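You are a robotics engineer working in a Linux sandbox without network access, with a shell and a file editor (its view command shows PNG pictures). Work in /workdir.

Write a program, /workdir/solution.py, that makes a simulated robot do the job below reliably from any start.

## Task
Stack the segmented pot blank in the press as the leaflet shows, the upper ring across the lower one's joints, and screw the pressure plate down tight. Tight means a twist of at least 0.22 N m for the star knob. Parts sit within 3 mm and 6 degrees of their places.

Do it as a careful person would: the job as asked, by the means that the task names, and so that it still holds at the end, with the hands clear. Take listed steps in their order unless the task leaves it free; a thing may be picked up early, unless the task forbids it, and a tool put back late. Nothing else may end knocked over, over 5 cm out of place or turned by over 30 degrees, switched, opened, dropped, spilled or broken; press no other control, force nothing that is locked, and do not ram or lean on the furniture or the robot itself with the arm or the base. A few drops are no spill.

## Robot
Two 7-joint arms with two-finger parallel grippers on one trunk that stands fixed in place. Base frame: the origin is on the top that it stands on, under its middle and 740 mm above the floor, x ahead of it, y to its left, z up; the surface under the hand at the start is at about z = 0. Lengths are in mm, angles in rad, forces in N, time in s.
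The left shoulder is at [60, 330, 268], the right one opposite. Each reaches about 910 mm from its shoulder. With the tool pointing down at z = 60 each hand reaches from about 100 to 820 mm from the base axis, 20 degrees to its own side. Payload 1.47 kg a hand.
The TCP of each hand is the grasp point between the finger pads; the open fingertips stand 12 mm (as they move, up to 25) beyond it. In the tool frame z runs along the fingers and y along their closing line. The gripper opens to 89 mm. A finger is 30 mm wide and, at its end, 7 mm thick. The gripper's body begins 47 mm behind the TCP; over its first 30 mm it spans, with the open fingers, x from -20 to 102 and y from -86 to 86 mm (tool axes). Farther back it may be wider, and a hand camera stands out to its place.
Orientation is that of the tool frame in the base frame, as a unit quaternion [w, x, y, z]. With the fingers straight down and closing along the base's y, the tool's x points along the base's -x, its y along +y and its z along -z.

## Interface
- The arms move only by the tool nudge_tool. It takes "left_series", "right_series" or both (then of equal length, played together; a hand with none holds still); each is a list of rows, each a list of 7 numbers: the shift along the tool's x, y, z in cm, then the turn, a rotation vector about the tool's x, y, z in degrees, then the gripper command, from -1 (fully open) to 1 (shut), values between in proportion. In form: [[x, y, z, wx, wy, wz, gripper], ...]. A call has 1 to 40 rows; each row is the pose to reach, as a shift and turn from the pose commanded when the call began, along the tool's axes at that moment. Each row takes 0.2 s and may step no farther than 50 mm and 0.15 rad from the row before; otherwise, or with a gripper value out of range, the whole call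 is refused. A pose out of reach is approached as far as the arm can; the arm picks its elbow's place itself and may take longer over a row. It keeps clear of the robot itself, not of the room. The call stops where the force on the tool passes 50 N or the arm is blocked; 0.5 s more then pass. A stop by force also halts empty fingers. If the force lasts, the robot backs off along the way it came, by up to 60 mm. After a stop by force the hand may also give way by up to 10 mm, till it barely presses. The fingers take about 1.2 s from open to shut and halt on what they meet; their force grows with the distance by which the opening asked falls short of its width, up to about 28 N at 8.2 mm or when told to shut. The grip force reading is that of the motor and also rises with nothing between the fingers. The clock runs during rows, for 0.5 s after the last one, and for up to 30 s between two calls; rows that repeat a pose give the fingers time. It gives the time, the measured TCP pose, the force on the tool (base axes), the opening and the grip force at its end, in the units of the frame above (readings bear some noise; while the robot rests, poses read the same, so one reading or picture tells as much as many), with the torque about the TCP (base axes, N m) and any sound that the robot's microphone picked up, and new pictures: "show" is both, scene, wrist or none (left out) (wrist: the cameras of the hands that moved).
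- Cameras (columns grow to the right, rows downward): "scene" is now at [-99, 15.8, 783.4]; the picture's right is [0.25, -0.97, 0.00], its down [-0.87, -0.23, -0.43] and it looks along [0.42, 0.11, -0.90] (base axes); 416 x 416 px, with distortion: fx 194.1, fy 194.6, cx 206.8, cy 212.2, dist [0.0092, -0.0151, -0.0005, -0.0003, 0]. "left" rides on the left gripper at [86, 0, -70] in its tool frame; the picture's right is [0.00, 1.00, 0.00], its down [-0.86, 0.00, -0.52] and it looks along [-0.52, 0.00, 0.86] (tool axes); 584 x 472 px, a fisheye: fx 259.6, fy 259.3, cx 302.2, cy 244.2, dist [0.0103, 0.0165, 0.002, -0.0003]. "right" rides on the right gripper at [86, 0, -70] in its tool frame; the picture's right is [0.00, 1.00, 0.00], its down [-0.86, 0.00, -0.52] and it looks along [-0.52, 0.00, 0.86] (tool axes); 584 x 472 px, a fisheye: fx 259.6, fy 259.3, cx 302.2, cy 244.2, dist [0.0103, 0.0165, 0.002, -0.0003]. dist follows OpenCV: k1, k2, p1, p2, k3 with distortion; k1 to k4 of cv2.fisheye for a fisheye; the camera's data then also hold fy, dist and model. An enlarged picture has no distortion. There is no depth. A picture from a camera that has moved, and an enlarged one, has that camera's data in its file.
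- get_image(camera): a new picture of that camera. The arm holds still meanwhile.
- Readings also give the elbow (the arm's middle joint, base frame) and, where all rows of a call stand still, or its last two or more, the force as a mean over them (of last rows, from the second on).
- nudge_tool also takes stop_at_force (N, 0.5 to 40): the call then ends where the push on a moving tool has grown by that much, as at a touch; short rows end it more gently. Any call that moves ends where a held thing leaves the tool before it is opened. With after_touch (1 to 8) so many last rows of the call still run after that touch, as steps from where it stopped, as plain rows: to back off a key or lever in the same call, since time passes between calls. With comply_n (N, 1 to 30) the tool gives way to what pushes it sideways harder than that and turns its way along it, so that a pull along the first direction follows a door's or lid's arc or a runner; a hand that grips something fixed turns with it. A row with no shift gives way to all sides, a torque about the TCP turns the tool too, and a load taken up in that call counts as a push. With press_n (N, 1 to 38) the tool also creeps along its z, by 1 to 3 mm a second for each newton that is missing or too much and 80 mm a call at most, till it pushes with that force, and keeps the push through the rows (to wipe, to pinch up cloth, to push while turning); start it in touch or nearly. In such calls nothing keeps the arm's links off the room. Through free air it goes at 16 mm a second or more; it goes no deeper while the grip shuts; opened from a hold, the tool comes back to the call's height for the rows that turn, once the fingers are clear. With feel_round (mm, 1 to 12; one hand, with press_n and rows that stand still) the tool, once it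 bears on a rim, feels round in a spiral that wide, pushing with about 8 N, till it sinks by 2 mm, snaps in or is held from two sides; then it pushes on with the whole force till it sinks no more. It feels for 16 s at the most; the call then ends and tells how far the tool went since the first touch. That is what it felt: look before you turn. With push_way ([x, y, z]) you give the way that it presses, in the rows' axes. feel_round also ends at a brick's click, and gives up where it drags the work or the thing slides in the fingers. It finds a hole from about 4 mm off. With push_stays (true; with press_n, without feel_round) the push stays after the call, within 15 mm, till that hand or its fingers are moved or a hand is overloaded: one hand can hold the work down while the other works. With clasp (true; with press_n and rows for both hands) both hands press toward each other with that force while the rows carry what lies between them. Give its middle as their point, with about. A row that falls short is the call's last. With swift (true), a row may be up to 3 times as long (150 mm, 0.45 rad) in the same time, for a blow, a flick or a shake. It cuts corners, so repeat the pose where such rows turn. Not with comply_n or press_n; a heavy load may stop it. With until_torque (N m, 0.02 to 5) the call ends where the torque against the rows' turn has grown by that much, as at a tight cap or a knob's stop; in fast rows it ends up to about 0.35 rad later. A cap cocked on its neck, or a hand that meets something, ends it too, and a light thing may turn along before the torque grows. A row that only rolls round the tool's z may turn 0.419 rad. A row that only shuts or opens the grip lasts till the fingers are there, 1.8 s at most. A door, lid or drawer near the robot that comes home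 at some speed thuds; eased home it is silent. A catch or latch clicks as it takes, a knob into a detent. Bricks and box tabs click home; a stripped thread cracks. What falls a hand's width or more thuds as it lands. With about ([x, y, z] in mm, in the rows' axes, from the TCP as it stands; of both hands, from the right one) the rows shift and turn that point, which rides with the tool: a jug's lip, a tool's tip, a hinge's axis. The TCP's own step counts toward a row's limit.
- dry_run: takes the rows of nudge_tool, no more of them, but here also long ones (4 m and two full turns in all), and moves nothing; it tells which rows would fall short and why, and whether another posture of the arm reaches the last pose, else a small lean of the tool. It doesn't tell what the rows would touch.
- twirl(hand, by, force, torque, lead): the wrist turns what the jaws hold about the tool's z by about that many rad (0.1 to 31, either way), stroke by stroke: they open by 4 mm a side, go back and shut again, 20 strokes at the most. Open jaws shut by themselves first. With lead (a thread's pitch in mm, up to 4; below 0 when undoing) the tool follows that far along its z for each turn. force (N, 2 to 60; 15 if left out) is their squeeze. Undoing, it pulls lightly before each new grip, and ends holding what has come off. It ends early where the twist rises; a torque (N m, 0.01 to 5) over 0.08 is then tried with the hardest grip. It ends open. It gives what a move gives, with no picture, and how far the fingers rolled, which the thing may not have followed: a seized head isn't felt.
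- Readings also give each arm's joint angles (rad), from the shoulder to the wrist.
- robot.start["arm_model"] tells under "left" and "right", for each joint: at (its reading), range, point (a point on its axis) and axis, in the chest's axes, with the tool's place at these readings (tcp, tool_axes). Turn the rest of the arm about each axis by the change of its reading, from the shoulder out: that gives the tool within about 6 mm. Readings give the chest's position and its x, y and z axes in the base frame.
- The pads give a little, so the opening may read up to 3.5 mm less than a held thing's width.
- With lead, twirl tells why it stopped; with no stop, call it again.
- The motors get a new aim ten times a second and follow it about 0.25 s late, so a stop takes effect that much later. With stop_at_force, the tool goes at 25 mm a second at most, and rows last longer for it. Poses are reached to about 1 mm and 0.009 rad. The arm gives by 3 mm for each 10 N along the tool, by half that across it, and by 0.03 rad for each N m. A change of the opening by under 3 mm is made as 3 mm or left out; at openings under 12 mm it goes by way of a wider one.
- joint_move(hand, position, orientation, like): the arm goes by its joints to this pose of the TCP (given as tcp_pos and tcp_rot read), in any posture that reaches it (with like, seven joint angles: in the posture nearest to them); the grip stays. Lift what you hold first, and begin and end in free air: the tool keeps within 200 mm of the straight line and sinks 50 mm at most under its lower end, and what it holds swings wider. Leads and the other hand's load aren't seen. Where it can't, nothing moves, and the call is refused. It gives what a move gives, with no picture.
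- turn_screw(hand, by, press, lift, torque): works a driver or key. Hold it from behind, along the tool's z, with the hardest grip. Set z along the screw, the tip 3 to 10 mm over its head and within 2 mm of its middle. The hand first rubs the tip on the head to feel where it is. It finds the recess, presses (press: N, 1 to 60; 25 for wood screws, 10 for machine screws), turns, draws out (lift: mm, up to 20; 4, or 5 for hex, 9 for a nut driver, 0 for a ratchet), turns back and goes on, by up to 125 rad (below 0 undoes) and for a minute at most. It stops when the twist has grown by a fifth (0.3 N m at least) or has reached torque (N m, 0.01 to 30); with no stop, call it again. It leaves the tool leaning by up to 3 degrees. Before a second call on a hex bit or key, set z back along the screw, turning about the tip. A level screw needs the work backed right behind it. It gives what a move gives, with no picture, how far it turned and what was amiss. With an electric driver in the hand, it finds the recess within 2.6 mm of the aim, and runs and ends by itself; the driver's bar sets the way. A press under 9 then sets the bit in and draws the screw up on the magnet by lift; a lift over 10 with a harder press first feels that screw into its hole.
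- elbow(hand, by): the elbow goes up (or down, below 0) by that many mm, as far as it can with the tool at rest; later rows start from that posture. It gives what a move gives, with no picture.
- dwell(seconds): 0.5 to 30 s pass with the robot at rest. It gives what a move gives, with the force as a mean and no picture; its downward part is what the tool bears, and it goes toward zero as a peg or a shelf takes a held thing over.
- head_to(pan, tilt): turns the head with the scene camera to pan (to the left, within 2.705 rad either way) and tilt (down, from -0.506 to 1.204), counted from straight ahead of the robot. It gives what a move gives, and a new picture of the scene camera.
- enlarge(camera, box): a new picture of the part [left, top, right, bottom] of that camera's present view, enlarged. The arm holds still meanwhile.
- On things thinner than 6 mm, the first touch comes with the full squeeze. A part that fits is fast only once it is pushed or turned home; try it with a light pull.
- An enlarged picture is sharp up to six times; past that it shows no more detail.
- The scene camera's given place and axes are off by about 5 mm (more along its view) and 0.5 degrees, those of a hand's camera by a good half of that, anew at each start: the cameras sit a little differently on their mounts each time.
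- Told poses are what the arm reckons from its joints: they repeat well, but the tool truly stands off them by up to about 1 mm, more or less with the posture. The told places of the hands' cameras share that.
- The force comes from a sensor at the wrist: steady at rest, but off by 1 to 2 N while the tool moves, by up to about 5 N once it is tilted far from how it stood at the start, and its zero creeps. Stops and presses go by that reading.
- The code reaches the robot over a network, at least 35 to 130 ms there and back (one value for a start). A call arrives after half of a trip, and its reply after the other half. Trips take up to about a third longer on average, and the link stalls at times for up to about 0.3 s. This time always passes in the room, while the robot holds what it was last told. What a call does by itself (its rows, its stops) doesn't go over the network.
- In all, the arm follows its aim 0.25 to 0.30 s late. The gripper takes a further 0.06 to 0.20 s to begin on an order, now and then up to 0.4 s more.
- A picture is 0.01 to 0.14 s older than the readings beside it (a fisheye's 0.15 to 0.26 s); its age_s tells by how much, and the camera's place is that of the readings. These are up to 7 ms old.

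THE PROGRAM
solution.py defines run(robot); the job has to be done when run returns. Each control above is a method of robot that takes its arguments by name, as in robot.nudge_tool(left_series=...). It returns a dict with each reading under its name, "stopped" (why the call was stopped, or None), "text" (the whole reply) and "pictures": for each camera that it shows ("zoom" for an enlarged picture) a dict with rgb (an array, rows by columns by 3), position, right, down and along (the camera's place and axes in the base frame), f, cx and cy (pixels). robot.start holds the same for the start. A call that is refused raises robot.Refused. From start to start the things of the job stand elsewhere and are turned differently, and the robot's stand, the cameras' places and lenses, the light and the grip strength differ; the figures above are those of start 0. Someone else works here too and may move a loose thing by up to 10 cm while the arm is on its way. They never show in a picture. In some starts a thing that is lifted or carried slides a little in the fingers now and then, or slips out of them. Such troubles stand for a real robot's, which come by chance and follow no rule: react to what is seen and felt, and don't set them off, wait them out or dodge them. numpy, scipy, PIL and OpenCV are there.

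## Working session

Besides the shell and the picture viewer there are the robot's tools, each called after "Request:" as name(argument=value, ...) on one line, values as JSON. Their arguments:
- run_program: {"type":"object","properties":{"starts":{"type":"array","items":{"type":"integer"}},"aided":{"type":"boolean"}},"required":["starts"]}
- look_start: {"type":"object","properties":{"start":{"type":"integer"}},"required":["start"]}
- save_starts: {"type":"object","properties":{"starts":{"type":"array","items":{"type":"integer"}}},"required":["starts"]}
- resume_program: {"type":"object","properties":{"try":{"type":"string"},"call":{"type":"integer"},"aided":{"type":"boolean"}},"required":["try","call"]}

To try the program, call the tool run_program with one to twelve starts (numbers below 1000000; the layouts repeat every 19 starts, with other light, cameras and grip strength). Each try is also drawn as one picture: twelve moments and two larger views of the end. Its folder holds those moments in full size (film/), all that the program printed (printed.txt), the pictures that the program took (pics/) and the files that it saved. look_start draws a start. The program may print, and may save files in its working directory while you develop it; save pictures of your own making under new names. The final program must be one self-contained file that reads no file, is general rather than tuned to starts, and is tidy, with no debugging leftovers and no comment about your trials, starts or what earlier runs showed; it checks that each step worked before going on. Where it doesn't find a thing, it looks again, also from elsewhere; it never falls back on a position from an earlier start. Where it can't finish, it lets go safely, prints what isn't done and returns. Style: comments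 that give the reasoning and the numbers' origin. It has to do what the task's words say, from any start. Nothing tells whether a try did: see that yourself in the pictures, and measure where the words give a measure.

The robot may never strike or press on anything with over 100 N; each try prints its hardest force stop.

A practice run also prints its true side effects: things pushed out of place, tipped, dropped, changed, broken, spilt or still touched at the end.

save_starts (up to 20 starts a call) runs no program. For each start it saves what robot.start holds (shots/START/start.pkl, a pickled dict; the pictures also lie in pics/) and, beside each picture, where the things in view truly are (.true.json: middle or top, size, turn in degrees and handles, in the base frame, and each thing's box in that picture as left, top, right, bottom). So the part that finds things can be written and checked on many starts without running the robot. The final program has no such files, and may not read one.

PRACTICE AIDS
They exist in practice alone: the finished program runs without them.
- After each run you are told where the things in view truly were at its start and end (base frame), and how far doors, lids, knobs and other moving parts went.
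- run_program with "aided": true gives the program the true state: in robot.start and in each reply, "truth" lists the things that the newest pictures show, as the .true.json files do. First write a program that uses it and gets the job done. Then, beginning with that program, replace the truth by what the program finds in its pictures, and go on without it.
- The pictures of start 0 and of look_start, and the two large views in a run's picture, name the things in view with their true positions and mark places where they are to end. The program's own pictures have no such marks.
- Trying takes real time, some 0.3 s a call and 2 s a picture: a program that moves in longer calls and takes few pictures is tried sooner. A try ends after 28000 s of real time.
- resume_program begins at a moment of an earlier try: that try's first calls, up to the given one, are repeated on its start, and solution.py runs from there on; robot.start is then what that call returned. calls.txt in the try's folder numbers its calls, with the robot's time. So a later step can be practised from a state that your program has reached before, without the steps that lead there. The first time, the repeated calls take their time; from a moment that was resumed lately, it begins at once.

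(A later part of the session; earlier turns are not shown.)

```bash
cd /workdir; cat src/70_job.py
```

```text
# ------------------------------------------------------------------------------------------------
# Handling the parts
# ------------------------------------------------------------------------------------------------
TRIES = 16          # steps that may be spent on one part; it takes one if all goes well
CRAMPED = 5.0       # a pick that costs more comes so near the robot's body that it is often refused
KNOB_TORQUE = 0.33  # N m: half as much again as the 0.22 that count as tight
MEETING = (340.0, 0.0, 260.0)       # both hands get there level, well above the rod and short of the leaflet
KNOB_TURNS = 2 * np.pi * (ROD_TOP - 5 - KNOB_PLACE.frame[2, 3]) / ROD_PITCH     # from the thread's start to the hub


class Job(Rig):
    def __init__(self, robot):
        super().__init__(robot)
        self.held = None        # the pick by which a part is in a hand
        self.in_doubt = False   # whether the stack has to be looked over before going on
        self.sought = set()     # the names that a search has not made up, since the last fall
        self.tight = False

    def call(self, name, **arguments):
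        reply = super().call(name, **arguments)
        if self.held and self.held.arm.opening < self.held.grip.width - 5:      # the pads give by up to 3.5 mm
            pick, self.held = self.held, None
            pick.arm.load, pick.arm.aim = NO_LOAD, pick.arm.tcp.copy()
            self.fell_at, self.sought = pick.arm.tcp[:3, 3], set()
            raise Slipped(pick)
        return reply

    # Choosing -----------------------------------------------------------------------------------
    def entry(self, arm, place, grip):
        """The postures for bringing a part to its place by this grip, and the spin of a round one."""
        spins = [0.0]
        if place.name not in WOODS:
            # The wrist has the most room to turn with the camera pointing away from the shoulder.
            away = azimuth(arm.press[:3, 3] - arm.kinematics.shoulder)
            spins = away - azimuth((arm.press @ grip.frame)[:3, 0]) + np.array([0.0, 0.8, -0.8])
        solids = self.solids(rod=False)
        for spin in spins:
            postures = arm.postures_for([frame @ grip.frame for frame in way_in(place, arm.press, spin)],
                                        grip.width, solids, False)
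            if postures:
                return postures, spin
        return [], 0.0

    def direct_pick(self, parts, place):
        """The easiest way to take one of these parts straight to the place, or None."""
        picks = [Pick(self, arm, part, grip) for part in parts if part.flat for grip in plain_grips(part, place.leans)
                 for arm in self.arms.values() if arm.press is not None]
        best, least = None, np.inf
        for pick in sorted(picks, key=lambda pick: pick.cost):
            if pick.cost >= least:
                break
            postures = self.entry(pick.arm, place, pick.grip)[0]
            # An upright hand needs the least room between the neighbours.
            cost = pick.cost + postures[0][0] + 4 * abs(pick.grip.lean - place.leans[0]) if postures else np.inf
            if cost < least:
                best, least = pick, cost
        return best

    def awkward_pick(self, parts, groups=awkward_grips):
        """The best way to get at one of these parts at all, or None; a group that is all cramped will not do."""
        picks = []
        for ranked in zip_longest(*map(groups, parts), fillvalue=()):
            picks += [Pick(self, arm, part, grip) for part, group in zip(parts, ranked) for grip in group
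                      for arm in self.arms.values()]
            picks = [pick for pick in picks if pick.postures]
            if any(pick.cost < CRAMPED for pick in picks):
                break
        return min(picks, key=lambda pick: pick.cost + pick.grip.weakness, default=None)

    def free_spot(self, pick, place):
        """A near spot where the held part can be set down and then be taken well."""
        arm, part = pick.arm, pick.part
        x, y = np.meshgrid(np.arange(150, 520, 30), np.arange(self.span[0], self.span[1], 30))
        spots = np.c_[x.ravel(), y.ravel(), np.full(x.size, 5.0)]
        room, reach = self.room_at(spots)
        room -= PLATE_RADIUS if part.shape is PLATE else SEG_LENGTH / 2
        costs = norm(spots - arm.tcp[:3, 3]) + 8 * np.maximum(0, 45 - room) + 3 * np.maximum(0, 300 - reach)
        free = [i for i in np.argsort(costs) if room[i] > 15]
        spots = spots[free[:40:4] + free[40::12]]           # the nearest may all suit only the other arm
        axes = arm.tcp[:3, :3] @ pick.grip.frame[:3, :3].T
        lying = turn_z(azimuth(axes[:, 0])) @ pick.rest
        tried = []
        for rolls in ([0.0],) if abs(pick.rest[2, 2]) > 0.9 else ([TIP_BACK, -TIP_BACK], [0.0]):
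            for spot, spin, roll in product(spots, np.radians([0, 45, -45, 90, -90, 135, -135, 180]), rolls):
                there = on_bench(part, turn_z(spin) @ lying @ turn([roll, 0, 0]), *spot[:2])
                down = Pick(self, arm, there, pick.grip)
                tried.append(down)
                if down.cost < 4 + 3 * abs(roll):
                    if place is None or not there.flat:
                        return down
                    onward = self.direct_pick([there], place)
                    if onward and onward.cost < CRAMPED:
                        return down
        if not any(down.postures for down in tried):
            raise Trouble(f"there is no free spot for the {part.name}")
        return min(tried, key=lambda down: down.cost)

    # Taking and setting down ----------------------------------------------------------------------
    def approach(self, pick):
        """Takes a close look at the part and brings the fingertips to just above it; gives the grip's pose."""
        arm, part, grip = pick.arm, pick.part, pick.grip
        arm.set_opening(pick.opening)
        part.failed.add(pick.tag)           # until it has worked
        arm.travel(pick.postures)
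        expected = part.frame
        view = arm.look()
        self.take_in(view)
        if part not in self.loose:
            raise Trouble(f"the {part.name} is not where it was")
        part.frame, clarity = self.measure([view], part, 4)
        debug("pick", part.name, arm.hand, grip.tag, pick.opening, pick.cost, part.frame, clarity)
        # A round part has much the same outline however it lies, so it has to show nearly its full clarity.
        if clarity < (1.4 if part.studied else {PLATE: 2.5, KNOB: 2.2, SEGMENT: 1.7}[part.shape]):
            self.dismiss(part)
            if not part.studied:
                self.hunt(part.name, part.middle)
            raise Trouble(f"what lies there is no {part.name}, or does not lie level")
        # A round part looks the same after a sixth of a turn, a segment on its side after half of
        # one: keep the turn that the grip counts from.
        spin = expected[:3, :3] @ turn_between(expected[:3, :3], part.frame[:3, :3]) @ part.up
        back = wrap(spin, part.shape.period if part.flat else np.pi) - spin
        part.frame = turned_about(part.middle, back * part.up, part.frame)
        _, above, tool = way_down(part, grip)
        change = inverse(expected @ grip.frame) @ tool
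        if norm(change[:3, 3]) > 15 or norm(turn_between(np.eye(3), change[:3, :3])) > 0.3 or pad_gap(
                tool, pick.opening, self.solids(without=part)) < 0.5:
            raise Trouble(f"the {part.name} lies otherwise than it seemed to")

        if not arm.can_move(tool):
            raise Unreachable(f"the {arm.hand} arm may not go down to the {part.name}")
        if arm.feel(above, step=10):
            raise Trouble(f"the hand met something above the {part.name}")
        arm.settle(above[:3, 3])
        return tool

    def take(self, pick):
        arm, part, grip = pick.arm, pick.part, pick.grip
        tool = self.approach(pick)
        if arm.feel(shifted(arm.aim, -CLEAR * part.up), step=4) and arm.tcp[2, 3] > tool[2, 3] + 2:
            raise Trouble(f"the fingers met something at the {part.name}")
        arm.settle(tool[:3, 3], guard=TOUCH)
        arm.set_opening(0)
        debug("gripped", arm.opening, arm.tcp[:3, 3] - tool[:3, 3], arm.force)
        if not -4 < arm.opening - grip.width < 3:
            arm.set_opening(pick.opening)
            raise Trouble(f"the fingers missed the {part.name}")
        self.loose.remove(part)
        part.failed.clear()
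        self.dismissed.clear()
        self.held, arm.load = pick, load_balls(part, grip.frame)
        arm.shift((ROD_TOP if part.middle[2] > BOARD_TOP else HOVER) * UP)      # out of the press, past the rod's tip

    def way_out(self, pick):
        """The level shift towards the most room that is free for the part and for the hand on it, or None."""
        part, ways = pick.part, at_height(circle(45, 24), 0.0)
        outline = part.middle + 0.9 * (part.solids()[0].corners() - part.middle)
        room, reach = self.room_at(outline + np.multiply.outer([0.2, 0.6, 1.0], ways)[:, :, None], part)
        gains = np.minimum(np.minimum(room, reach - 150).min(2), 40).sum(0)
        for i in np.argsort(-gains):
            tools = [shifted(part.frame @ pick.grip.frame, share * ways[i]) for share in (0, 0.5, 1)]
            if room[:, i].min() > 0 and pick.arm.postures_for(tools, 0, self.solids(without=part), False):
                return ways[i]
        return None

    def drag(self, part):
        """Draws a part that the fingers can't get round into the open, under the shut fingertips."""
        pick = self.awkward_pick([part], pressing_grips)
        way = pick and self.way_out(pick)
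        if way is None:
            self.dismiss(part)
            raise Trouble(f"the {part.name} cannot be got at")
        arm = pick.arm
        self.approach(pick)
        arm.set_opening(0)
        arm.feel(shifted(arm.aim, -(CLEAR + 5) * part.up), step=2)
        arm.shift(-1.5 * UP)                    # some 5 N, by which the pads hold it better than the bench does
        arm.shift(way, guard=2 * TOUCH, step=3)
        debug("dragged", way, arm.force)
        arm.shift(HOVER * UP)
        self.loose.remove(part)
        arm.set_opening(FULL_OPENING)
        self.take_in(arm.look())

    def let_go(self, spare):
        arm, self.held = self.held.arm, None
        arm.load = NO_LOAD
        arm.set_opening(arm.opening + spare)

    def put_aside(self, place):
        """Sets the held part down on the bench; a segment that lay on its side is tipped back."""
        pick = self.held
        arm = pick.arm
        down = self.free_spot(pick, place)
        tool = down.part.frame @ pick.grip.frame
        arm.travel(down.postures)
        arm.feel(shifted(tool, 12 * UP), step=10)
        arm.feel(shifted(tool, -5 * UP), step=2)
        debug("put aside", down.part.frame, arm.tcp[:3, 3] - tool[:3, 3])
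        self.let_go(down.opening - pick.grip.width)
        arm.shift(-25 * arm.aim[:3, 2], step=5)
        arm.shift(HOVER * UP)
        self.take_in(arm.look())

    def turn_over(self):
        """Passes an overturned knob to the other hand, which takes it from the far side, crosswise."""
        giver, grip = self.held.arm, self.held.grip
        taker, side = giver.other, azimuth(grip.frame[:3, 0])
        # The knob's top faces the taker; the giver's camera points up and the taker's ahead.
        quarter = np.pi / 2 * np.sign(taker.kinematics.shoulder[1])
        giver.travel_to(pose(MEETING, turn([-quarter, 0, 0]) @ turn_z(-quarter - side)) @ grip.frame)
        knob = Part("knob", pose(MEETING))
        pick = Pick(self, taker, knob, Grip(knob, side + quarter, 0.0))
        tool = giver.tcp @ inverse(grip.frame) @ pick.grip.frame
        back = pose(-HOVER * UP)
        taker.set_opening(FULL_OPENING)
        giver.parked = True         # it stays there while the other arm comes
        try:
            taker.travel_to(tool @ back)
        finally:
            giver.parked = False
        if not taker.feel(tool, step=5):
            taker.set_opening(0)
        debug("passed", taker.opening, inverse(tool) @ taker.tcp, taker.force, giver.force)
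        if abs(taker.opening - KNOB_WIDTH) > 4:
            taker.set_opening(FULL_OPENING)
            taker.move(tool @ back)
            raise Trouble("the other hand missed the knob")
        self.let_go(17)
        self.held, taker.load = pick, load_balls(knob, pick.grip.frame)
        giver.move(giver.aim @ back, step=10)

    # Into the press ---------------------------------------------------------------------------------
    def line_up(self, place, spin):
        """Measures the held part and the press in one picture; gives the tool's pose at the seat."""
        arm, part, grip = self.held.arm, self.held.part, self.held.grip
        view = arm.look()
        # One picture can't tell a shift along the line of sight, but a part only slides downwards.
        gripped = arm.tcp @ inverse(grip.frame)
        part.frame, clarity = locate([view], part.shape, gripped, (0.39, 0.39, 3, 0.01, 0.01, 0.01))
        debug("line up", place.title, "slid", grip.frame @ inverse(arm.tcp) @ part.frame, clarity)
        if clarity < 1.35:
            raise Trouble(f"the {part.name} has shifted too far in the fingers")
        part.frame[2, 3] = min(part.frame[2, 3], gripped[2, 3] + 0.5)
        grip.frame = inverse(part.frame) @ arm.tcp
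        return way_in(place, self.press_in(arm, [view], [part]), spin)[2] @ grip.frame

    def bring(self, place):
        """Carries the held part to just above its place; gives the tool's pose at the seat."""
        arm, grip = self.held.arm, self.held.grip
        postures, spin = self.entry(arm, place, grip)
        arm.travel(postures)
        if arm.feel(way_in(place, arm.press, spin)[1] @ grip.frame, step=10):
            raise Trouble(f"the {place.name} met something on its way in")
        return self.line_up(place, spin)

    def seat_segment(self, place):
        arm, part = self.held.arm, self.held.part
        tool = self.bring(place)
        outward = self.press[:3, :3] @ place.outward
        clear = (2 + FENCE_HEIGHT * (place in LOWER_RING)) * UP
        out = shifted(tool, STAND_OFF * outward + clear)
        arm.move(shifted(out, (arm.aim[2, 3] - out[2, 3]) * UP), guard=TOUCH, step=5)
        if arm.feel(out, step=4) and arm.tcp[2, 3] > out[2, 3] + 1.5:
            raise Trouble(f"the {place.title} met something above its place")
        debug("out", arm.tcp[:3, 3] - out[:3, 3], arm.force)
        if not arm.move(shifted(tool, clear), guard=TOUCH, step=1):
            arm.settle(tool[:3, 3], guard=TOUCH)
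        debug("in", arm.tcp[:3, 3] - tool[:3, 3], arm.force)
        arm.shift(-clear - 2 * UP, guard=TOUCH, step=1)
        if arm.tcp[2, 3] > tool[2, 3] + 1.5:
            arm.feel(shifted(arm.aim, (tool[2, 3] - 2 - arm.aim[2, 3]) * UP), step=1)
        debug("down", arm.tcp[:3, 3] - tool[:3, 3], arm.force)
        if arm.tcp[2, 3] > tool[2, 3] + 4.5:        # from less, it slides off the channel's sloped wall
            raise Trouble(f"the {place.title} does not go down")
        self.let_go(4.5)
        debug("open", arm.opening, arm.force)
        part.frame = arm.press @ place.frame
        self.placed[place] = part
        arm.shift(30 * UP, step=10)
        arm.shift(45 * outward + 25 * UP)
        view = arm.look()
        frame, clarity = self.measure([view], part, 1.5)
        miss = place.miss(self.press_in(arm, [view]), frame)
        debug("placed", inverse(arm.press @ place.frame) @ frame, clarity, miss)
        # A finished ring gets a closer look in any case, before it is covered.
        self.in_doubt |= clarity < 1.4 or miss > 0.7 or all(each in self.placed for each in place.ring)

    def review(self):
        """Measures the uncovered segments from three sides; those out of place count as loose again."""
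        arm, views = self.views_round(self.press[:3, 3])
        press = self.press_in(arm, views)
        for place in self.uncovered():
            part = self.placed[place]
            part.frame, clarity = self.measure(views, part, 4)
            debug("review", place.title, inverse(press @ place.frame) @ part.frame, clarity)
            if clarity < 1.4 or place.miss(press, part.frame) > 0.8:
                print(f"The {place.title} is out of place.")
                del self.placed[place]
                if clarity >= 1.4:
                    self.loose.append(Part(part.name, part.frame, studied=True))
        self.in_doubt = False

    def onto_rod(self, place):
        """Lowers the held plate or knob over the rod's tip; gives the tool's pose at the seat."""
        arm = self.held.arm
        tool = self.bring(place)
        arm.move(shifted(tool, (arm.aim[2, 3] - tool[2, 3]) * UP))
        arm.settle(tool[:3, 3])
        # The tool's height at which the part's underside is level with the rod's top.
        on_tip = tool[2, 3] + ROD_TOP - place.frame[2, 3]
        arm.feel(shifted(arm.aim, (on_tip - 4 - arm.aim[2, 3]) * UP), step=1.5)
        debug("on rod", arm.tcp[:3, 3] - tool[:3, 3], arm.tcp[2, 3] - on_tip, arm.force)
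        if arm.tcp[2, 3] > on_tip - 2.5:
            self.call("nudge_tool", show="none", press_n=6, feel_round=4,
                      **{arm.hand + "_series": arm.rows(arm.aim, 1)})
            arm.aim = pose(arm.tcp[:3, 3], arm.aim[:3, :3])
            debug("felt round", arm.tcp[:3, 3] - tool[:3, 3])
        if arm.tcp[2, 3] > on_tip - 2.5:
            raise Trouble(f"the {place.title} does not go on the rod")
        return tool

    def seat_plate(self, place):
        arm, part = self.held.arm, self.held.part
        tool = self.onto_rod(place)
        for height, step in ((4, 4), (-3, 1)):          # the bore rubs on the rod, hence the firmer touch
            arm.feel(shifted(arm.aim, (tool[2, 3] + height - arm.aim[2, 3]) * UP), step=step, guard=2 * TOUCH)
        debug("down", arm.tcp[:3, 3] - tool[:3, 3], arm.force)
        if arm.tcp[2, 3] > tool[2, 3] + 3:
            raise Trouble("the plate does not go down on the ring")
        self.let_go(12)
        part.frame = arm.press @ place.frame
        self.placed[place] = part
        arm.shift(HOVER * UP)

    def screw_down(self, arm, seat):
        """Twirls the knob till the twist is there; gives the angle that took, or None."""
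        rolled = 0.0
        while rolled < 2 * KNOB_TURNS:
            reply = self.call("twirl", hand=arm.hand, by=25, lead=ROD_PITCH, torque=KNOB_TORQUE, force=20)
            arm.aim, arm.asked_opening = arm.tcp.copy(), arm.opening
            rolled += max(reply["fingers rolled"], 1.0)
            debug("twirl", reply["fingers rolled"], reply["strokes"], arm.tcp[:3, 3] - seat[:3, 3], arm.opening)
            if "torque" in (reply["stopped"] or ""):
                return rolled
            # The open hand drifts from stroke to stroke: back to where the knob should be by now.
            to_go = max(KNOB_TURNS - rolled, 0) * ROD_PITCH / (2 * np.pi)
            arm.move(pose(seat[:3, 3] + to_go * UP, arm.aim[:3, :3]), guard=TOUCH)
        return None

    def seat_knob(self, place):
        pick = self.held
        arm, part = pick.arm, pick.part
        tool = self.onto_rod(place)
        arm.feel(shifted(arm.aim, -6 * UP), step=1)         # the thread begins 5 mm down the bore
        debug("thread", arm.tcp[:3, 3] - tool[:3, 3], arm.force)
        self.held, arm.load = None, NO_LOAD                 # the rod holds it from here on
        part.frame = arm.press @ place.frame
        self.placed[place] = part
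        rolled = self.screw_down(arm, pose(np.r_[arm.tcp[:2, 3], tool[2, 3]]))
        self.tight = rolled is not None and rolled > 0.7 * KNOB_TURNS       # an earlier twist is a cocked knob's
        if rolled and not self.tight:
            self.call("twirl", hand=arm.hand, by=-31, lead=-ROD_PITCH, force=20)
            arm.aim = arm.tcp.copy()
            if arm.opening < KNOB_WIDTH + 2:                # it ends holding what has come off
                del self.placed[place]
                self.held, arm.load, arm.asked_opening = pick, load_balls(part, pick.grip.frame), 0
                raise Trouble("the knob jammed on the thread")
        arm.set_opening(KNOB_WIDTH + 21)
        arm.shift(HOVER * UP)

    # The whole job ----------------------------------------------------------------------------------
    def recover(self, place, trouble):
        """Gets the hands clear and empty."""
        for arm in self.arms.values():
            if arm.tcp[2, 3] < 150:
                arm.shift(min(150 - arm.tcp[2, 3], 75) * UP)
        if self.held:
            self.put_aside(place)
        elif isinstance(trouble, Slipped):
            arm = trouble.pick.arm
            arm.set_opening(FULL_OPENING)
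            self.take_in(arm.look())

    def make_room(self, part):
        """For a part that can't be taken: puts its nearest neighbour aside, or else drags it."""
        places = {self.placed[place]: place for place in self.uncovered()}
        gaps = {other: other.solids()[0].distance(apply(part.frame, part.shape.edges[:, :3])).min()
                for other in (*self.loose, *places) if other is not part}
        for other in sorted(gaps, key=gaps.get):
            pick = self.awkward_pick([other]) if gaps[other] < 25 else None         # a finger needs less than that
            if pick:
                if other in places:
                    self.loose.append(self.placed.pop(places[other]))
                self.take(pick)
                self.put_aside(None)
                return
        self.drag(part)

    def clear_away(self, stray):
        self.in_doubt = True
        pick = self.awkward_pick([stray])
        if pick:
            self.take(pick)
            if stray.overturned and stray.shape is KNOB:
                self.turn_over()
            self.put_aside(None)
        else:
            self.make_room(stray)

    def fill(self, place):
        """Takes a part to its place, or at least to a spot from which it can be taken there."""
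        parts = self.lying(place.name)
        if not parts:
            self.sought, self.dismissed = self.sought - {place.name}, []
            raise Trouble(f"no {place.name} is to be found")
        direct = self.direct_pick(parts, place)
        awkward = None if direct and direct.cost < CRAMPED else self.awkward_pick(parts)
        if direct and not (awkward and awkward.cost < direct.cost - 2):
            self.take(direct)
            {"plate": self.seat_plate, "knob": self.seat_knob}.get(place.name, self.seat_segment)(place)
        elif awkward:
            self.take(awkward)
            self.put_aside(place)
        else:
            self.make_room(parts[0])

    def next_step(self, place):
        """A part that is not accounted for may lie in the press, so it is found and cleared away first."""
        missing = [name for name in COLOURS if self.short_of(name) and name not in self.sought]
        strays = [part for part in self.loose if part.stray]
        if strays:
            self.clear_away(strays[0])
        elif missing:
            self.search(missing[0])
            if self.short_of(missing[0]):
                self.sought.add(missing[0])
        elif self.in_doubt:
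            self.review()
        else:
            self.fill(place)

    def work(self):
        """Fills the places in the leaflet's order, and tries again where something goes wrong."""
        trouble, tries = None, dict.fromkeys(PLACES, 0)
        while self.to_do():
            place = self.to_do()[0]
            tries[place] += 1
            if tries[place] > TRIES:
                raise Trouble(f"the {place.title} has had its {TRIES} tries")
            try:
                if trouble:
                    self.recover(place, trouble)
                    trouble = None
                self.next_step(place)
            except (Trouble, self.robot.Refused) as caught:
                print(f"At the {place.title}: {caught}.")
                trouble = caught
                low = [arm for arm in self.arms.values() if norm((arm.tcp - self.press)[:2, 3]) < 130]
                self.in_doubt |= bool(low) and not isinstance(caught, Unreachable)

    def set_down_here(self):
        if self.held:
            arm = self.held.arm
            arm.feel(shifted(arm.aim, -arm.aim[2, 3] * UP), step=10)
            self.let_go(17)
            arm.shift(HOVER * UP)

    def withdraw(self):
        """Sets down what a hand still holds, on a free spot or else where it is, and takes the hands clear."""
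        for step in (lambda: self.recover(None, None), self.set_down_here, *(arm.park for arm in self.arms.values())):
            try:
                step()
            except (Trouble, self.robot.Refused) as trouble:
                print(f"While withdrawing: {trouble}.")


def run(robot):
    job = Job(robot)
    try:
        job.survey()
        debug([(part.name, part.middle.round()) for part in job.loose])
        job.work()
    except Exception as trouble:        # whatever it is, the hands still have to let go and get clear
        print(f"Giving up: {trouble}.")
    job.withdraw()
    missing = [place.title for place in job.to_do()] + ["screwing the knob tight"] * (not job.tight)
    print("Not done: " + ", ".join(missing) + "." if missing else "The blank is stacked and the knob is tight.")
```

```bash
cd /workdir; cat src/60_bench.py; cat src/30_arm.py
```

```text
# ------------------------------------------------------------------------------------------------
# Knowing what lies where
# ------------------------------------------------------------------------------------------------
KIT_REACH = 620.0       # the kit lies round its press; farther off stand the things of other jobs


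def all_behind(x, top=1500.0, sides=(-1500.0, 1500.0)):
    return Prism(rectangle(x, 1500, *sides), 0, top)


# Until they are found: things as tall as the rod may stand anywhere, a leaflet on the bench's far
# half, and the wall no farther off than the survey needs it to be.
UNKNOWN_BENCH = [all_behind(-100, ROD_TOP), all_behind(400, LEAFLET_TOP), all_behind(640)]

# What has the knob's colour: the floor behind the bench's near edge, the mast's foot, the arms' feet.
GREY_THINGS = [Prism(rectangle(-1500, -60, -1500, 1500), 0, 120), Prism(rectangle(-150, 65, -65, 65), 0, 120),
               *(Prism(circle(68, 12), 0, 200, pose((60, y, 0))) for y in (-330, 330))]

# Places for a hand's camera to look from, on its own side. It looks down and a little ahead, which
# shows some 700 mm of bench each way. The further ones show what the arms' bases and the press hide.
SURVEY = [(270, 130, 440), (270, 480, 440)]
FURTHER_SURVEY = [(200, 0, 400), (230, 600, 400), (340, 300, 420), (330, -60, 420)]


class Rig:
    """The robot, and what it knows of the bench."""

    def __init__(self, robot):
        self.robot = robot
        self.arms = {hand: Arm(self, hand) for hand in HANDS}
        self.press = self.leaflet = self.wall = None
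        self.loose = []         # the parts on the bench
        self.placed = {}        # the parts in the press, by their places
        self.dismissed = []     # what passed for a part from afar but not at close hand, since the last pick
        self.fell_at = None     # where the hand was when a part last slipped
        self.span = None        # the stretch of bench, in y, that is known to hold only the kit

    def call(self, name, **arguments):
        reply = getattr(self.robot, name)(**arguments)
        for arm in self.arms.values():
            arm.read(reply)
        return reply

    def solids(self, without=None, rod=True):
        if self.leaflet is None:
            return UNKNOWN_BENCH
        solids = [LEAFLET.moved(self.leaflet), *PRESS.at(self.press)[:1 + rod], all_behind(self.wall)]
        for sides in ((-1500, self.span[0]), (self.span[1], 1500)):     # the kits of other jobs, with their leaflets
            solids += [all_behind(100, ROD_TOP, sides), all_behind(self.leaflet[0, 3], LEAFLET_TOP, sides)]
        return solids + [solid for part in [*self.loose, *self.placed.values()] if part is not without
                         for solid in part.solids()]

    def room_at(self, spots, without=None):
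        """How far each spot is from other things, and from the nearer arm's foot."""
        return (np.min([solid.distance(spots) for solid in self.solids(without)], axis=0),
                np.min([norm((spots - arm.kinematics.shoulder)[..., :2]) for arm in self.arms.values()], axis=0))

    def look_from(self, arm, place):
        """A wide picture from above; place counts y towards the arm's own side."""
        arm.set_opening(FULL_OPENING)
        arm.travel_to(camera_at(np.multiply(place, (1, np.sign(arm.kinematics.shoulder[1]), 1)), np.pi, -0.3))
        return arm.look()

    def survey(self):
        views = {arm: [arm.view(self.robot.start["pictures"][arm.hand])] for arm in self.arms.values()}
        press = leaflet = None
        for places in (SURVEY, FURTHER_SURVEY):
            for arm in self.arms.values():
                views[arm] += [self.look_from(arm, place) for place in places]
            seen = [view for own in views.values() for view in own]
            press = find_press(seen)
            leaflet = None if press is None else find_leaflet(seen, press)
            if leaflet is not None:
                break
        else:
            raise Trouble("the press and its leaflet are not to be found")
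        self.press, self.leaflet, self.wall = press, leaflet, find_wall(seen, leaflet)
        self.span = press[1, 3] + np.array([-400.0, 400.0])
        debug("wall", self.wall - press[0, 3])
        for arm in sorted(self.arms.values(), key=lambda arm: arm.parked):
            self.calibrate(arm)
            for view in views[arm]:
                view.mount = arm.mount
        if all(arm.press is None for arm in self.arms.values()):
            raise Trouble("neither camera can measure the press")
        better = find_leaflet(seen, self.press)
        self.leaflet = leaflet if better is None else better
        for view in seen:
            self.take_in(view)

    def close_views(self, arm, centre, half=BOARD_HALF + 15):
        """Enlarged pictures of a square of bench from three sides, as far as the arm gets there."""
        corners = Prism(rectangle(-half, half, -half, half), 0, BOARD_TOP, pose(centre, self.press[:3, :3])).corners()
        views = []
        for side in azimuth(centre - arm.kinematics.shoulder) + np.array([-2.0, 0.0, 2.0]):
            with suppress(Unreachable):
                arm.travel_to(camera_at(centre + 125 * heading(side) + 275 * UP, side, 0.0))
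                views.append(arm.look(corners))
        return views

    def views_round(self, centre, **options):
        """An arm that has at least two close views of that spot, and those views."""
        for arm in sorted(self.arms.values(), key=lambda arm: arm.parked):
            views = [] if arm.press is None else self.close_views(arm, centre, **options)
            if len(views) > 1:
                return arm, views
        raise Unreachable("neither camera gets a close look")

    def calibrate(self, arm):
        """Finds how the camera sits on the hand, and the press, from several sides of the press.

        The camera's errors turn with the hand while the press stays, which tells them apart. An
        arm that is too far off to manage that can still fetch parts nearer.
        """
        views = self.close_views(arm, self.press[:3, 3])
        if len(views) > 1:
            # The mount is told to be off by about 3 mm and 0.3 degrees. A true fit finds four fifths
            # of the edges, one that suits only one of the pictures about half.
            press, share = fit_edges(views, PRESS, self.press, LEVEL_SPREADS, (18, 14, 10, 8, 6, 4, 3, 2, 1.5),
                                     mount_spreads=(3, 3, 3, 0.006, 0.006, 0.006))
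            debug("calibrated", arm.hand, len(views), press, share, views[0].mount)
            if share > 0.67:
                self.press, arm.press, arm.mount = press, press, views[0].mount

    def press_in(self, arm, views, held=()):
        """The press as these pictures show it. What the arm or the camera are off by in this very
        posture, they are off by for the press and the parts alike."""
        press, share = fit_edges(views, PRESS, arm.press, (1, 1, 1e-3, 1e-5, 1e-5, 0.003), (2.5, 1.5),
                                 [solid for part in (*held, *self.placed.values()) for solid in part.solids()])
        debug("    press", inverse(arm.press) @ press, share)
        return press if share > 0.5 else arm.press

    def measure(self, views, part, spread):
        """A part's frame and clarity, if it lies in the plane that it is thought to."""
        upright = np.abs(part.up @ part.frame[:3, :3]) > 0.9        # which of its own axes points up
        spreads = np.r_[np.where(upright, 1e-3, spread), np.where(upright & (part.shape is not PLATE), 0.07, 1e-5)]
        return locate(views, part.shape, part.frame, spreads, self.solids(without=part))

    def take_in(self, view):
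        """Brings the list of loose parts up to date with a wide picture."""
        for part in list(self.loose):
            part.doubt += 0.2           # someone may have moved it since
            colour = top_colour(view, part, self.solids(without=part)[:3])
            if colour is not None and norm(part.middle - view.eye) < 550 and abs(colour[0]) < 0.06:
                self.loose.remove(part)         # bare bench
        for seen in find_parts(view, [*PRESS.at(self.press), LEAFLET.moved(self.leaflet)]):
            twins = [part for part in self.loose if part.overlaps(seen)]
            outside = norm(seen.middle - self.press[:3, 3]) > KIT_REACH or seen.middle[0] > self.wall - 25
            dismissed = any(part.name == seen.name and part.overlaps(seen) for part in self.dismissed)
            # A piece of the plate's rim can pass for a segment, and a stray for a part that lies level.
            if outside or dismissed or any(twin.doubt < seen.doubt or twin.studied
                                           or twin.shape is PLATE and seen.shape is not PLATE for twin in twins):
                continue
            known = next((twin for twin in twins if twin.name == seen.name), seen)
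            if norm(known.middle - seen.middle) > 8:
                known.failed.clear()
            known.frame, known.doubt = seen.frame, seen.doubt
            self.loose = [part for part in self.loose if part not in twins] + [known]
            # A hand at a part reaches 130 mm beyond it.
            self.span = np.array([min(self.span[0], seen.middle[1] - 130), max(self.span[1], seen.middle[1] + 130)])

    def dismiss(self, part):
        self.loose.remove(part)
        self.dismissed.append(part)

    def lying(self, name):
        return [part for part in self.loose if part.name == name]

    def to_do(self):
        return [place for place in PLACES if place not in self.placed]

    def uncovered(self):
        """The filled places of the ring that lies on top."""
        ring = UPPER_RING if any(place in self.placed for place in UPPER_RING) else LOWER_RING
        return [place for place in ring if place in self.placed and PLATE_PLACE not in self.placed]

    def short_of(self, name):
        return len(self.lying(name)) < sum(place.name == name for place in self.to_do())

    def hunt(self, name, spot, reach=110):
        """Looks closely round a spot for a part that lies anyhow, and again round one at the pictures' rim."""
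        centre, names = spot * [1, 1, 0], LOOKS_LIKE.get(name, [name])
        alike = [solid for part in (*self.loose, *self.placed.values()) if part.name in names
                 for solid in part.solids()] + PRESS.at(self.press) * ("board" in names)
        with suppress(Unreachable):
            views = self.views_round(centre, half=reach - 20)[1]
            stray = find_stray(views, name, alike, self.solids() + GREY_THINGS, centre, reach)
            debug("stray", name, centre, stray and stray.frame)
            if stray and reach > 110 and norm(stray.solids()[0].corners() - centre).max() > reach - 20:
                self.hunt(name, stray.middle)
            elif stray:
                self.loose.append(stray)

    def search(self, name):
        """Looks for a part that is not accounted for: all over the bench, then closely where it may have fallen."""
        for place in SURVEY + FURTHER_SURVEY:
            for arm in sorted(self.arms.values(), key=lambda arm: arm.parked):
                with suppress(Unreachable):
                    self.take_in(self.look_from(arm, place))
                if not self.short_of(name):
                    return
        for spot in (self.press[:3, 3], self.fell_at):
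            if spot is not None and self.short_of(name):
                self.hunt(name, spot, 180)
# ------------------------------------------------------------------------------------------------
# The arm's kinematics and its bulk
# ------------------------------------------------------------------------------------------------
# Balls that cover the links, read off pictures of the arm: the link's number, the middle (from the
# shoulder, with all joints at zero and the arm upright) and the radius. The left arm is the
# mirror image.
LINK_BALLS = np.array([
    (0, 0, 0, -262, 62), (0, -65, 0, -240, 35), (0, 0, 0, -215, 48), (0, 0, 0, -175, 48),
    (0, 0, 0, -135, 48), (0, 0, 0, -95, 48), (0, 0, 0, -55, 48),
    (1, 0, 0, 0, 50), (1, 0, 45, 0, 48),
    (2, 0, 92, 0, 46), (2, 0, 88, 55, 44), (2, 0, 68, 110, 48), (2, 0, 15, 150, 52),
    (3, 0, 0, 205, 45), (3, 20, 0, 255, 48), (3, 52, -10, 293, 48),
    (4, 52, -72, 293, 44), (4, 25, -68, 345, 42), (4, 0, -38, 400, 44), (4, -25, 0, 450, 42),
    (5, -25, 0, 500, 38), (5, -25, 0, 545, 36), (5, -25, 0, 590, 36), (5, -25, 0, 635, 40),
    (6, -25, 30, 635, 38), (6, -65, 25, 640, 40), (6, -101, 0, 640, 44), (6, -101, 0, 690, 42)], float)

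# The same for the gripper, in the tool frame: its body, the camera with its shroud, and one
# finger with its linkage, whose y counts from the pad's face.
BODY_BALLS = np.array([
    (0, 0, -140, 42), (0, 14, -105, 39), (0, -14, -105, 39), (0, 30, -70, 23), (0, -30, -70, 23),
    (30, 25, -72, 25), (30, -25, -72, 25), (55, 0, -85, 34), (82, 0, -80, 24)], float)
FINGER_BALLS = np.array([
    (11, 4, 20, 5), (-11, 4, 20, 5), (0, 5, 19, 6), (0, 7, 5, 9), (0, 8, -15, 12), (0, 25, -33, 11),
    (0, 42, -45, 10)], float)


def tip_length(opening):
    """How far the fingertips stand beyond the TCP: they swing on an arc, from 25 mm to 12 mm."""
    return 25 - 13 * ((opening - 14) / 75) ** 2


def hand_balls(opening):
    finger = FINGER_BALLS + [0, opening / 2, 0, 0]
    finger[finger[:, 2] > -20, 2] += tip_length(opening) - 25       # the pad swings back, the linkage stays
    return np.vstack([BODY_BALLS, finger, finger * [1, -1, 1, 1]])


def ball_gaps(a, a_radii, b, b_radii):
    """The least gap between two sets of balls, for each of many postures."""
    squares = (a ** 2).sum(-1)[..., :, None] + (b ** 2).sum(-1)[..., None, :] - 2 * a @ np.swapaxes(b, -1, -2)
    return (np.sqrt(np.maximum(squares, 0.0)) - a_radii[:, None] - b_radii).min((-1, -2))


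class Kinematics:
    """One arm's chain, worked out for many postures (rows of seven joint angles) at once."""

    def __init__(self, start, hand):
        model = start["arm_model"][hand]
        chest = pose(start["chest position"], np.array(start["chest axes"]).T)
        self.limits = np.array(model["range"])
        self.points = apply(chest, model["point"])
        self.axes = unit(np.array(model["axis"]) @ chest[:3, :3].T)
        self.shoulder = self.points[0].copy()
        self.sense = np.sign(self.axes[0, 2])       # the left arm's roll joints count the other way
        # Refer everything to the posture with all joints at zero.
        to_zero = self.links(-np.array([model["at"]]))[0]
        self.tool = to_zero[7] @ chest @ pose(model["tcp"], Rotation.from_matrix(
            np.array(model["tool_axes"]).T).as_matrix())
        self.points = np.array([apply(link, point) for link, point in zip(to_zero, self.points)])
        self.axes = np.array([link[:3, :3] @ axis for link, axis in zip(to_zero, self.axes)])

    def links(self, postures):
        frames = np.tile(np.eye(4), (len(postures), 8, 1, 1))
        for i, (point, axis) in enumerate(zip(self.points, self.axes)):
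            cross = np.cross(np.eye(3), axis)
            angles = postures[:, i, None, None]
            step = frames[:, i + 1]
            step[:, :3, :3] += np.sin(angles) * cross + (1 - np.cos(angles)) * (cross @ cross)
            step[:, :3, 3] = point - step[:, :3, :3] @ point
            frames[:, i + 1] = frames[:, i] @ step
        return frames

    def tool_poses(self, postures):
        return self.links(postures)[:, 7] @ self.tool

    def solve(self, goals, postures, rounds=30):
        """Damped least squares from the given postures; also tells which of them got there."""
        postures = np.array(postures, float)
        goals = np.broadcast_to(goals, (len(postures), 4, 4))
        for _ in range(rounds):
            links = self.links(postures)
            tools = links[:, 7] @ self.tool
            axes = np.einsum("nijk,ik->nij", links[:, :7, :3, :3], self.axes)
            points = np.einsum("nijk,ik->nij", links[:, :7, :3, :3], self.points) + links[:, :7, :3, 3]
            twist = Rotation.from_matrix(goals[:, :3, :3] @ np.swapaxes(tools[:, :3, :3], 1, 2)).as_rotvec()
            errors = np.c_[(goals[:, :3, 3] - tools[:, :3, 3]) / 300, twist]    # 300 mm weigh as 1 rad
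            if np.abs(errors).max() < 1e-4:
                break
            rates = np.concatenate([np.cross(axes, tools[:, None, :3, 3] - points) / 300, axes], axis=2)
            square = np.swapaxes(rates, 1, 2) @ rates + 1e-3 * np.eye(6)
            steps = (rates @ np.linalg.solve(square, errors[..., None]))[..., 0]
            postures += steps * np.minimum(1, 0.5 / (np.abs(steps).max(1, keepdims=True) + 1e-9))
            postures[:, ::2] = wrap(postures[:, ::2])
        return postures, (np.abs(errors).max(1) < 1e-3) & (self.slack(postures) > 0)

    def slack(self, postures):
        """How far each posture is from its nearest joint limit."""
        return np.minimum(postures - self.limits[:, 0], self.limits[:, 1] - postures).min(-1)

    def seeds(self, goal):
        """Postures to search from: the elbow up or swung aside, the wrist plain or rolled over."""
        towards = azimuth(goal[:3, 3] - self.shoulder)
        wrist = towards - azimuth(goal[:3, 0])
        seeds = [(towards - swing, tip, swing, 2.0, roll, 0.9, wrist + roll)
                 for swing, tip in ((0, 0.1), (0.6, 0.6), (-0.6, 0.6), (1.2, 0.9), (-1.2, 0.9),
                                    (1.0, -0.6), (-1.0, -0.6))
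                 for roll in (0, 1.2, -1.2, 2.5, -2.5)]
        seeds = np.array(seeds)
        seeds[:, ::2] = wrap(self.sense * seeds[:, ::2])
        return seeds

    def balls(self, postures, in_tool):
        """Middles and radii of the links' balls and then of those given in the tool frame."""
        links = self.links(postures)
        numbers = np.r_[LINK_BALLS[:, 0].astype(int), np.full(len(in_tool), 7)]
        middles = np.vstack([LINK_BALLS[:, 1:4] * [1, self.sense, 1] + self.shoulder,
                             apply(self.tool, in_tool[:, :3])])
        frames = links[:, numbers]
        middles = np.einsum("nbjk,bk->nbj", frames[..., :3, :3], middles) + frames[..., :3, 3]
        return middles, np.r_[LINK_BALLS[:, 4], in_tool[:, 3]], numbers


# The head's mast: its foot, and the bar that leans back from there.
MAST_BALLS = np.array([(0, 0, 0, 45)] + [(15 - 0.265 * z, 0, 55 + z, 27) for z in range(0, 680, 35)], float)


def own_clearance(middles, radii, numbers):
    """The gap between the far end of an arm and its near end, for each posture."""
    gaps = [ball_gaps(middles[:, far], radii[far], middles[:, near], radii[near])
            for far, near in ((numbers >= 5, numbers <= 2), (numbers == 7, (numbers == 3) | (numbers == 4)),
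                              (numbers == 4, numbers <= 1))]
    return np.min(gaps, axis=0)
```

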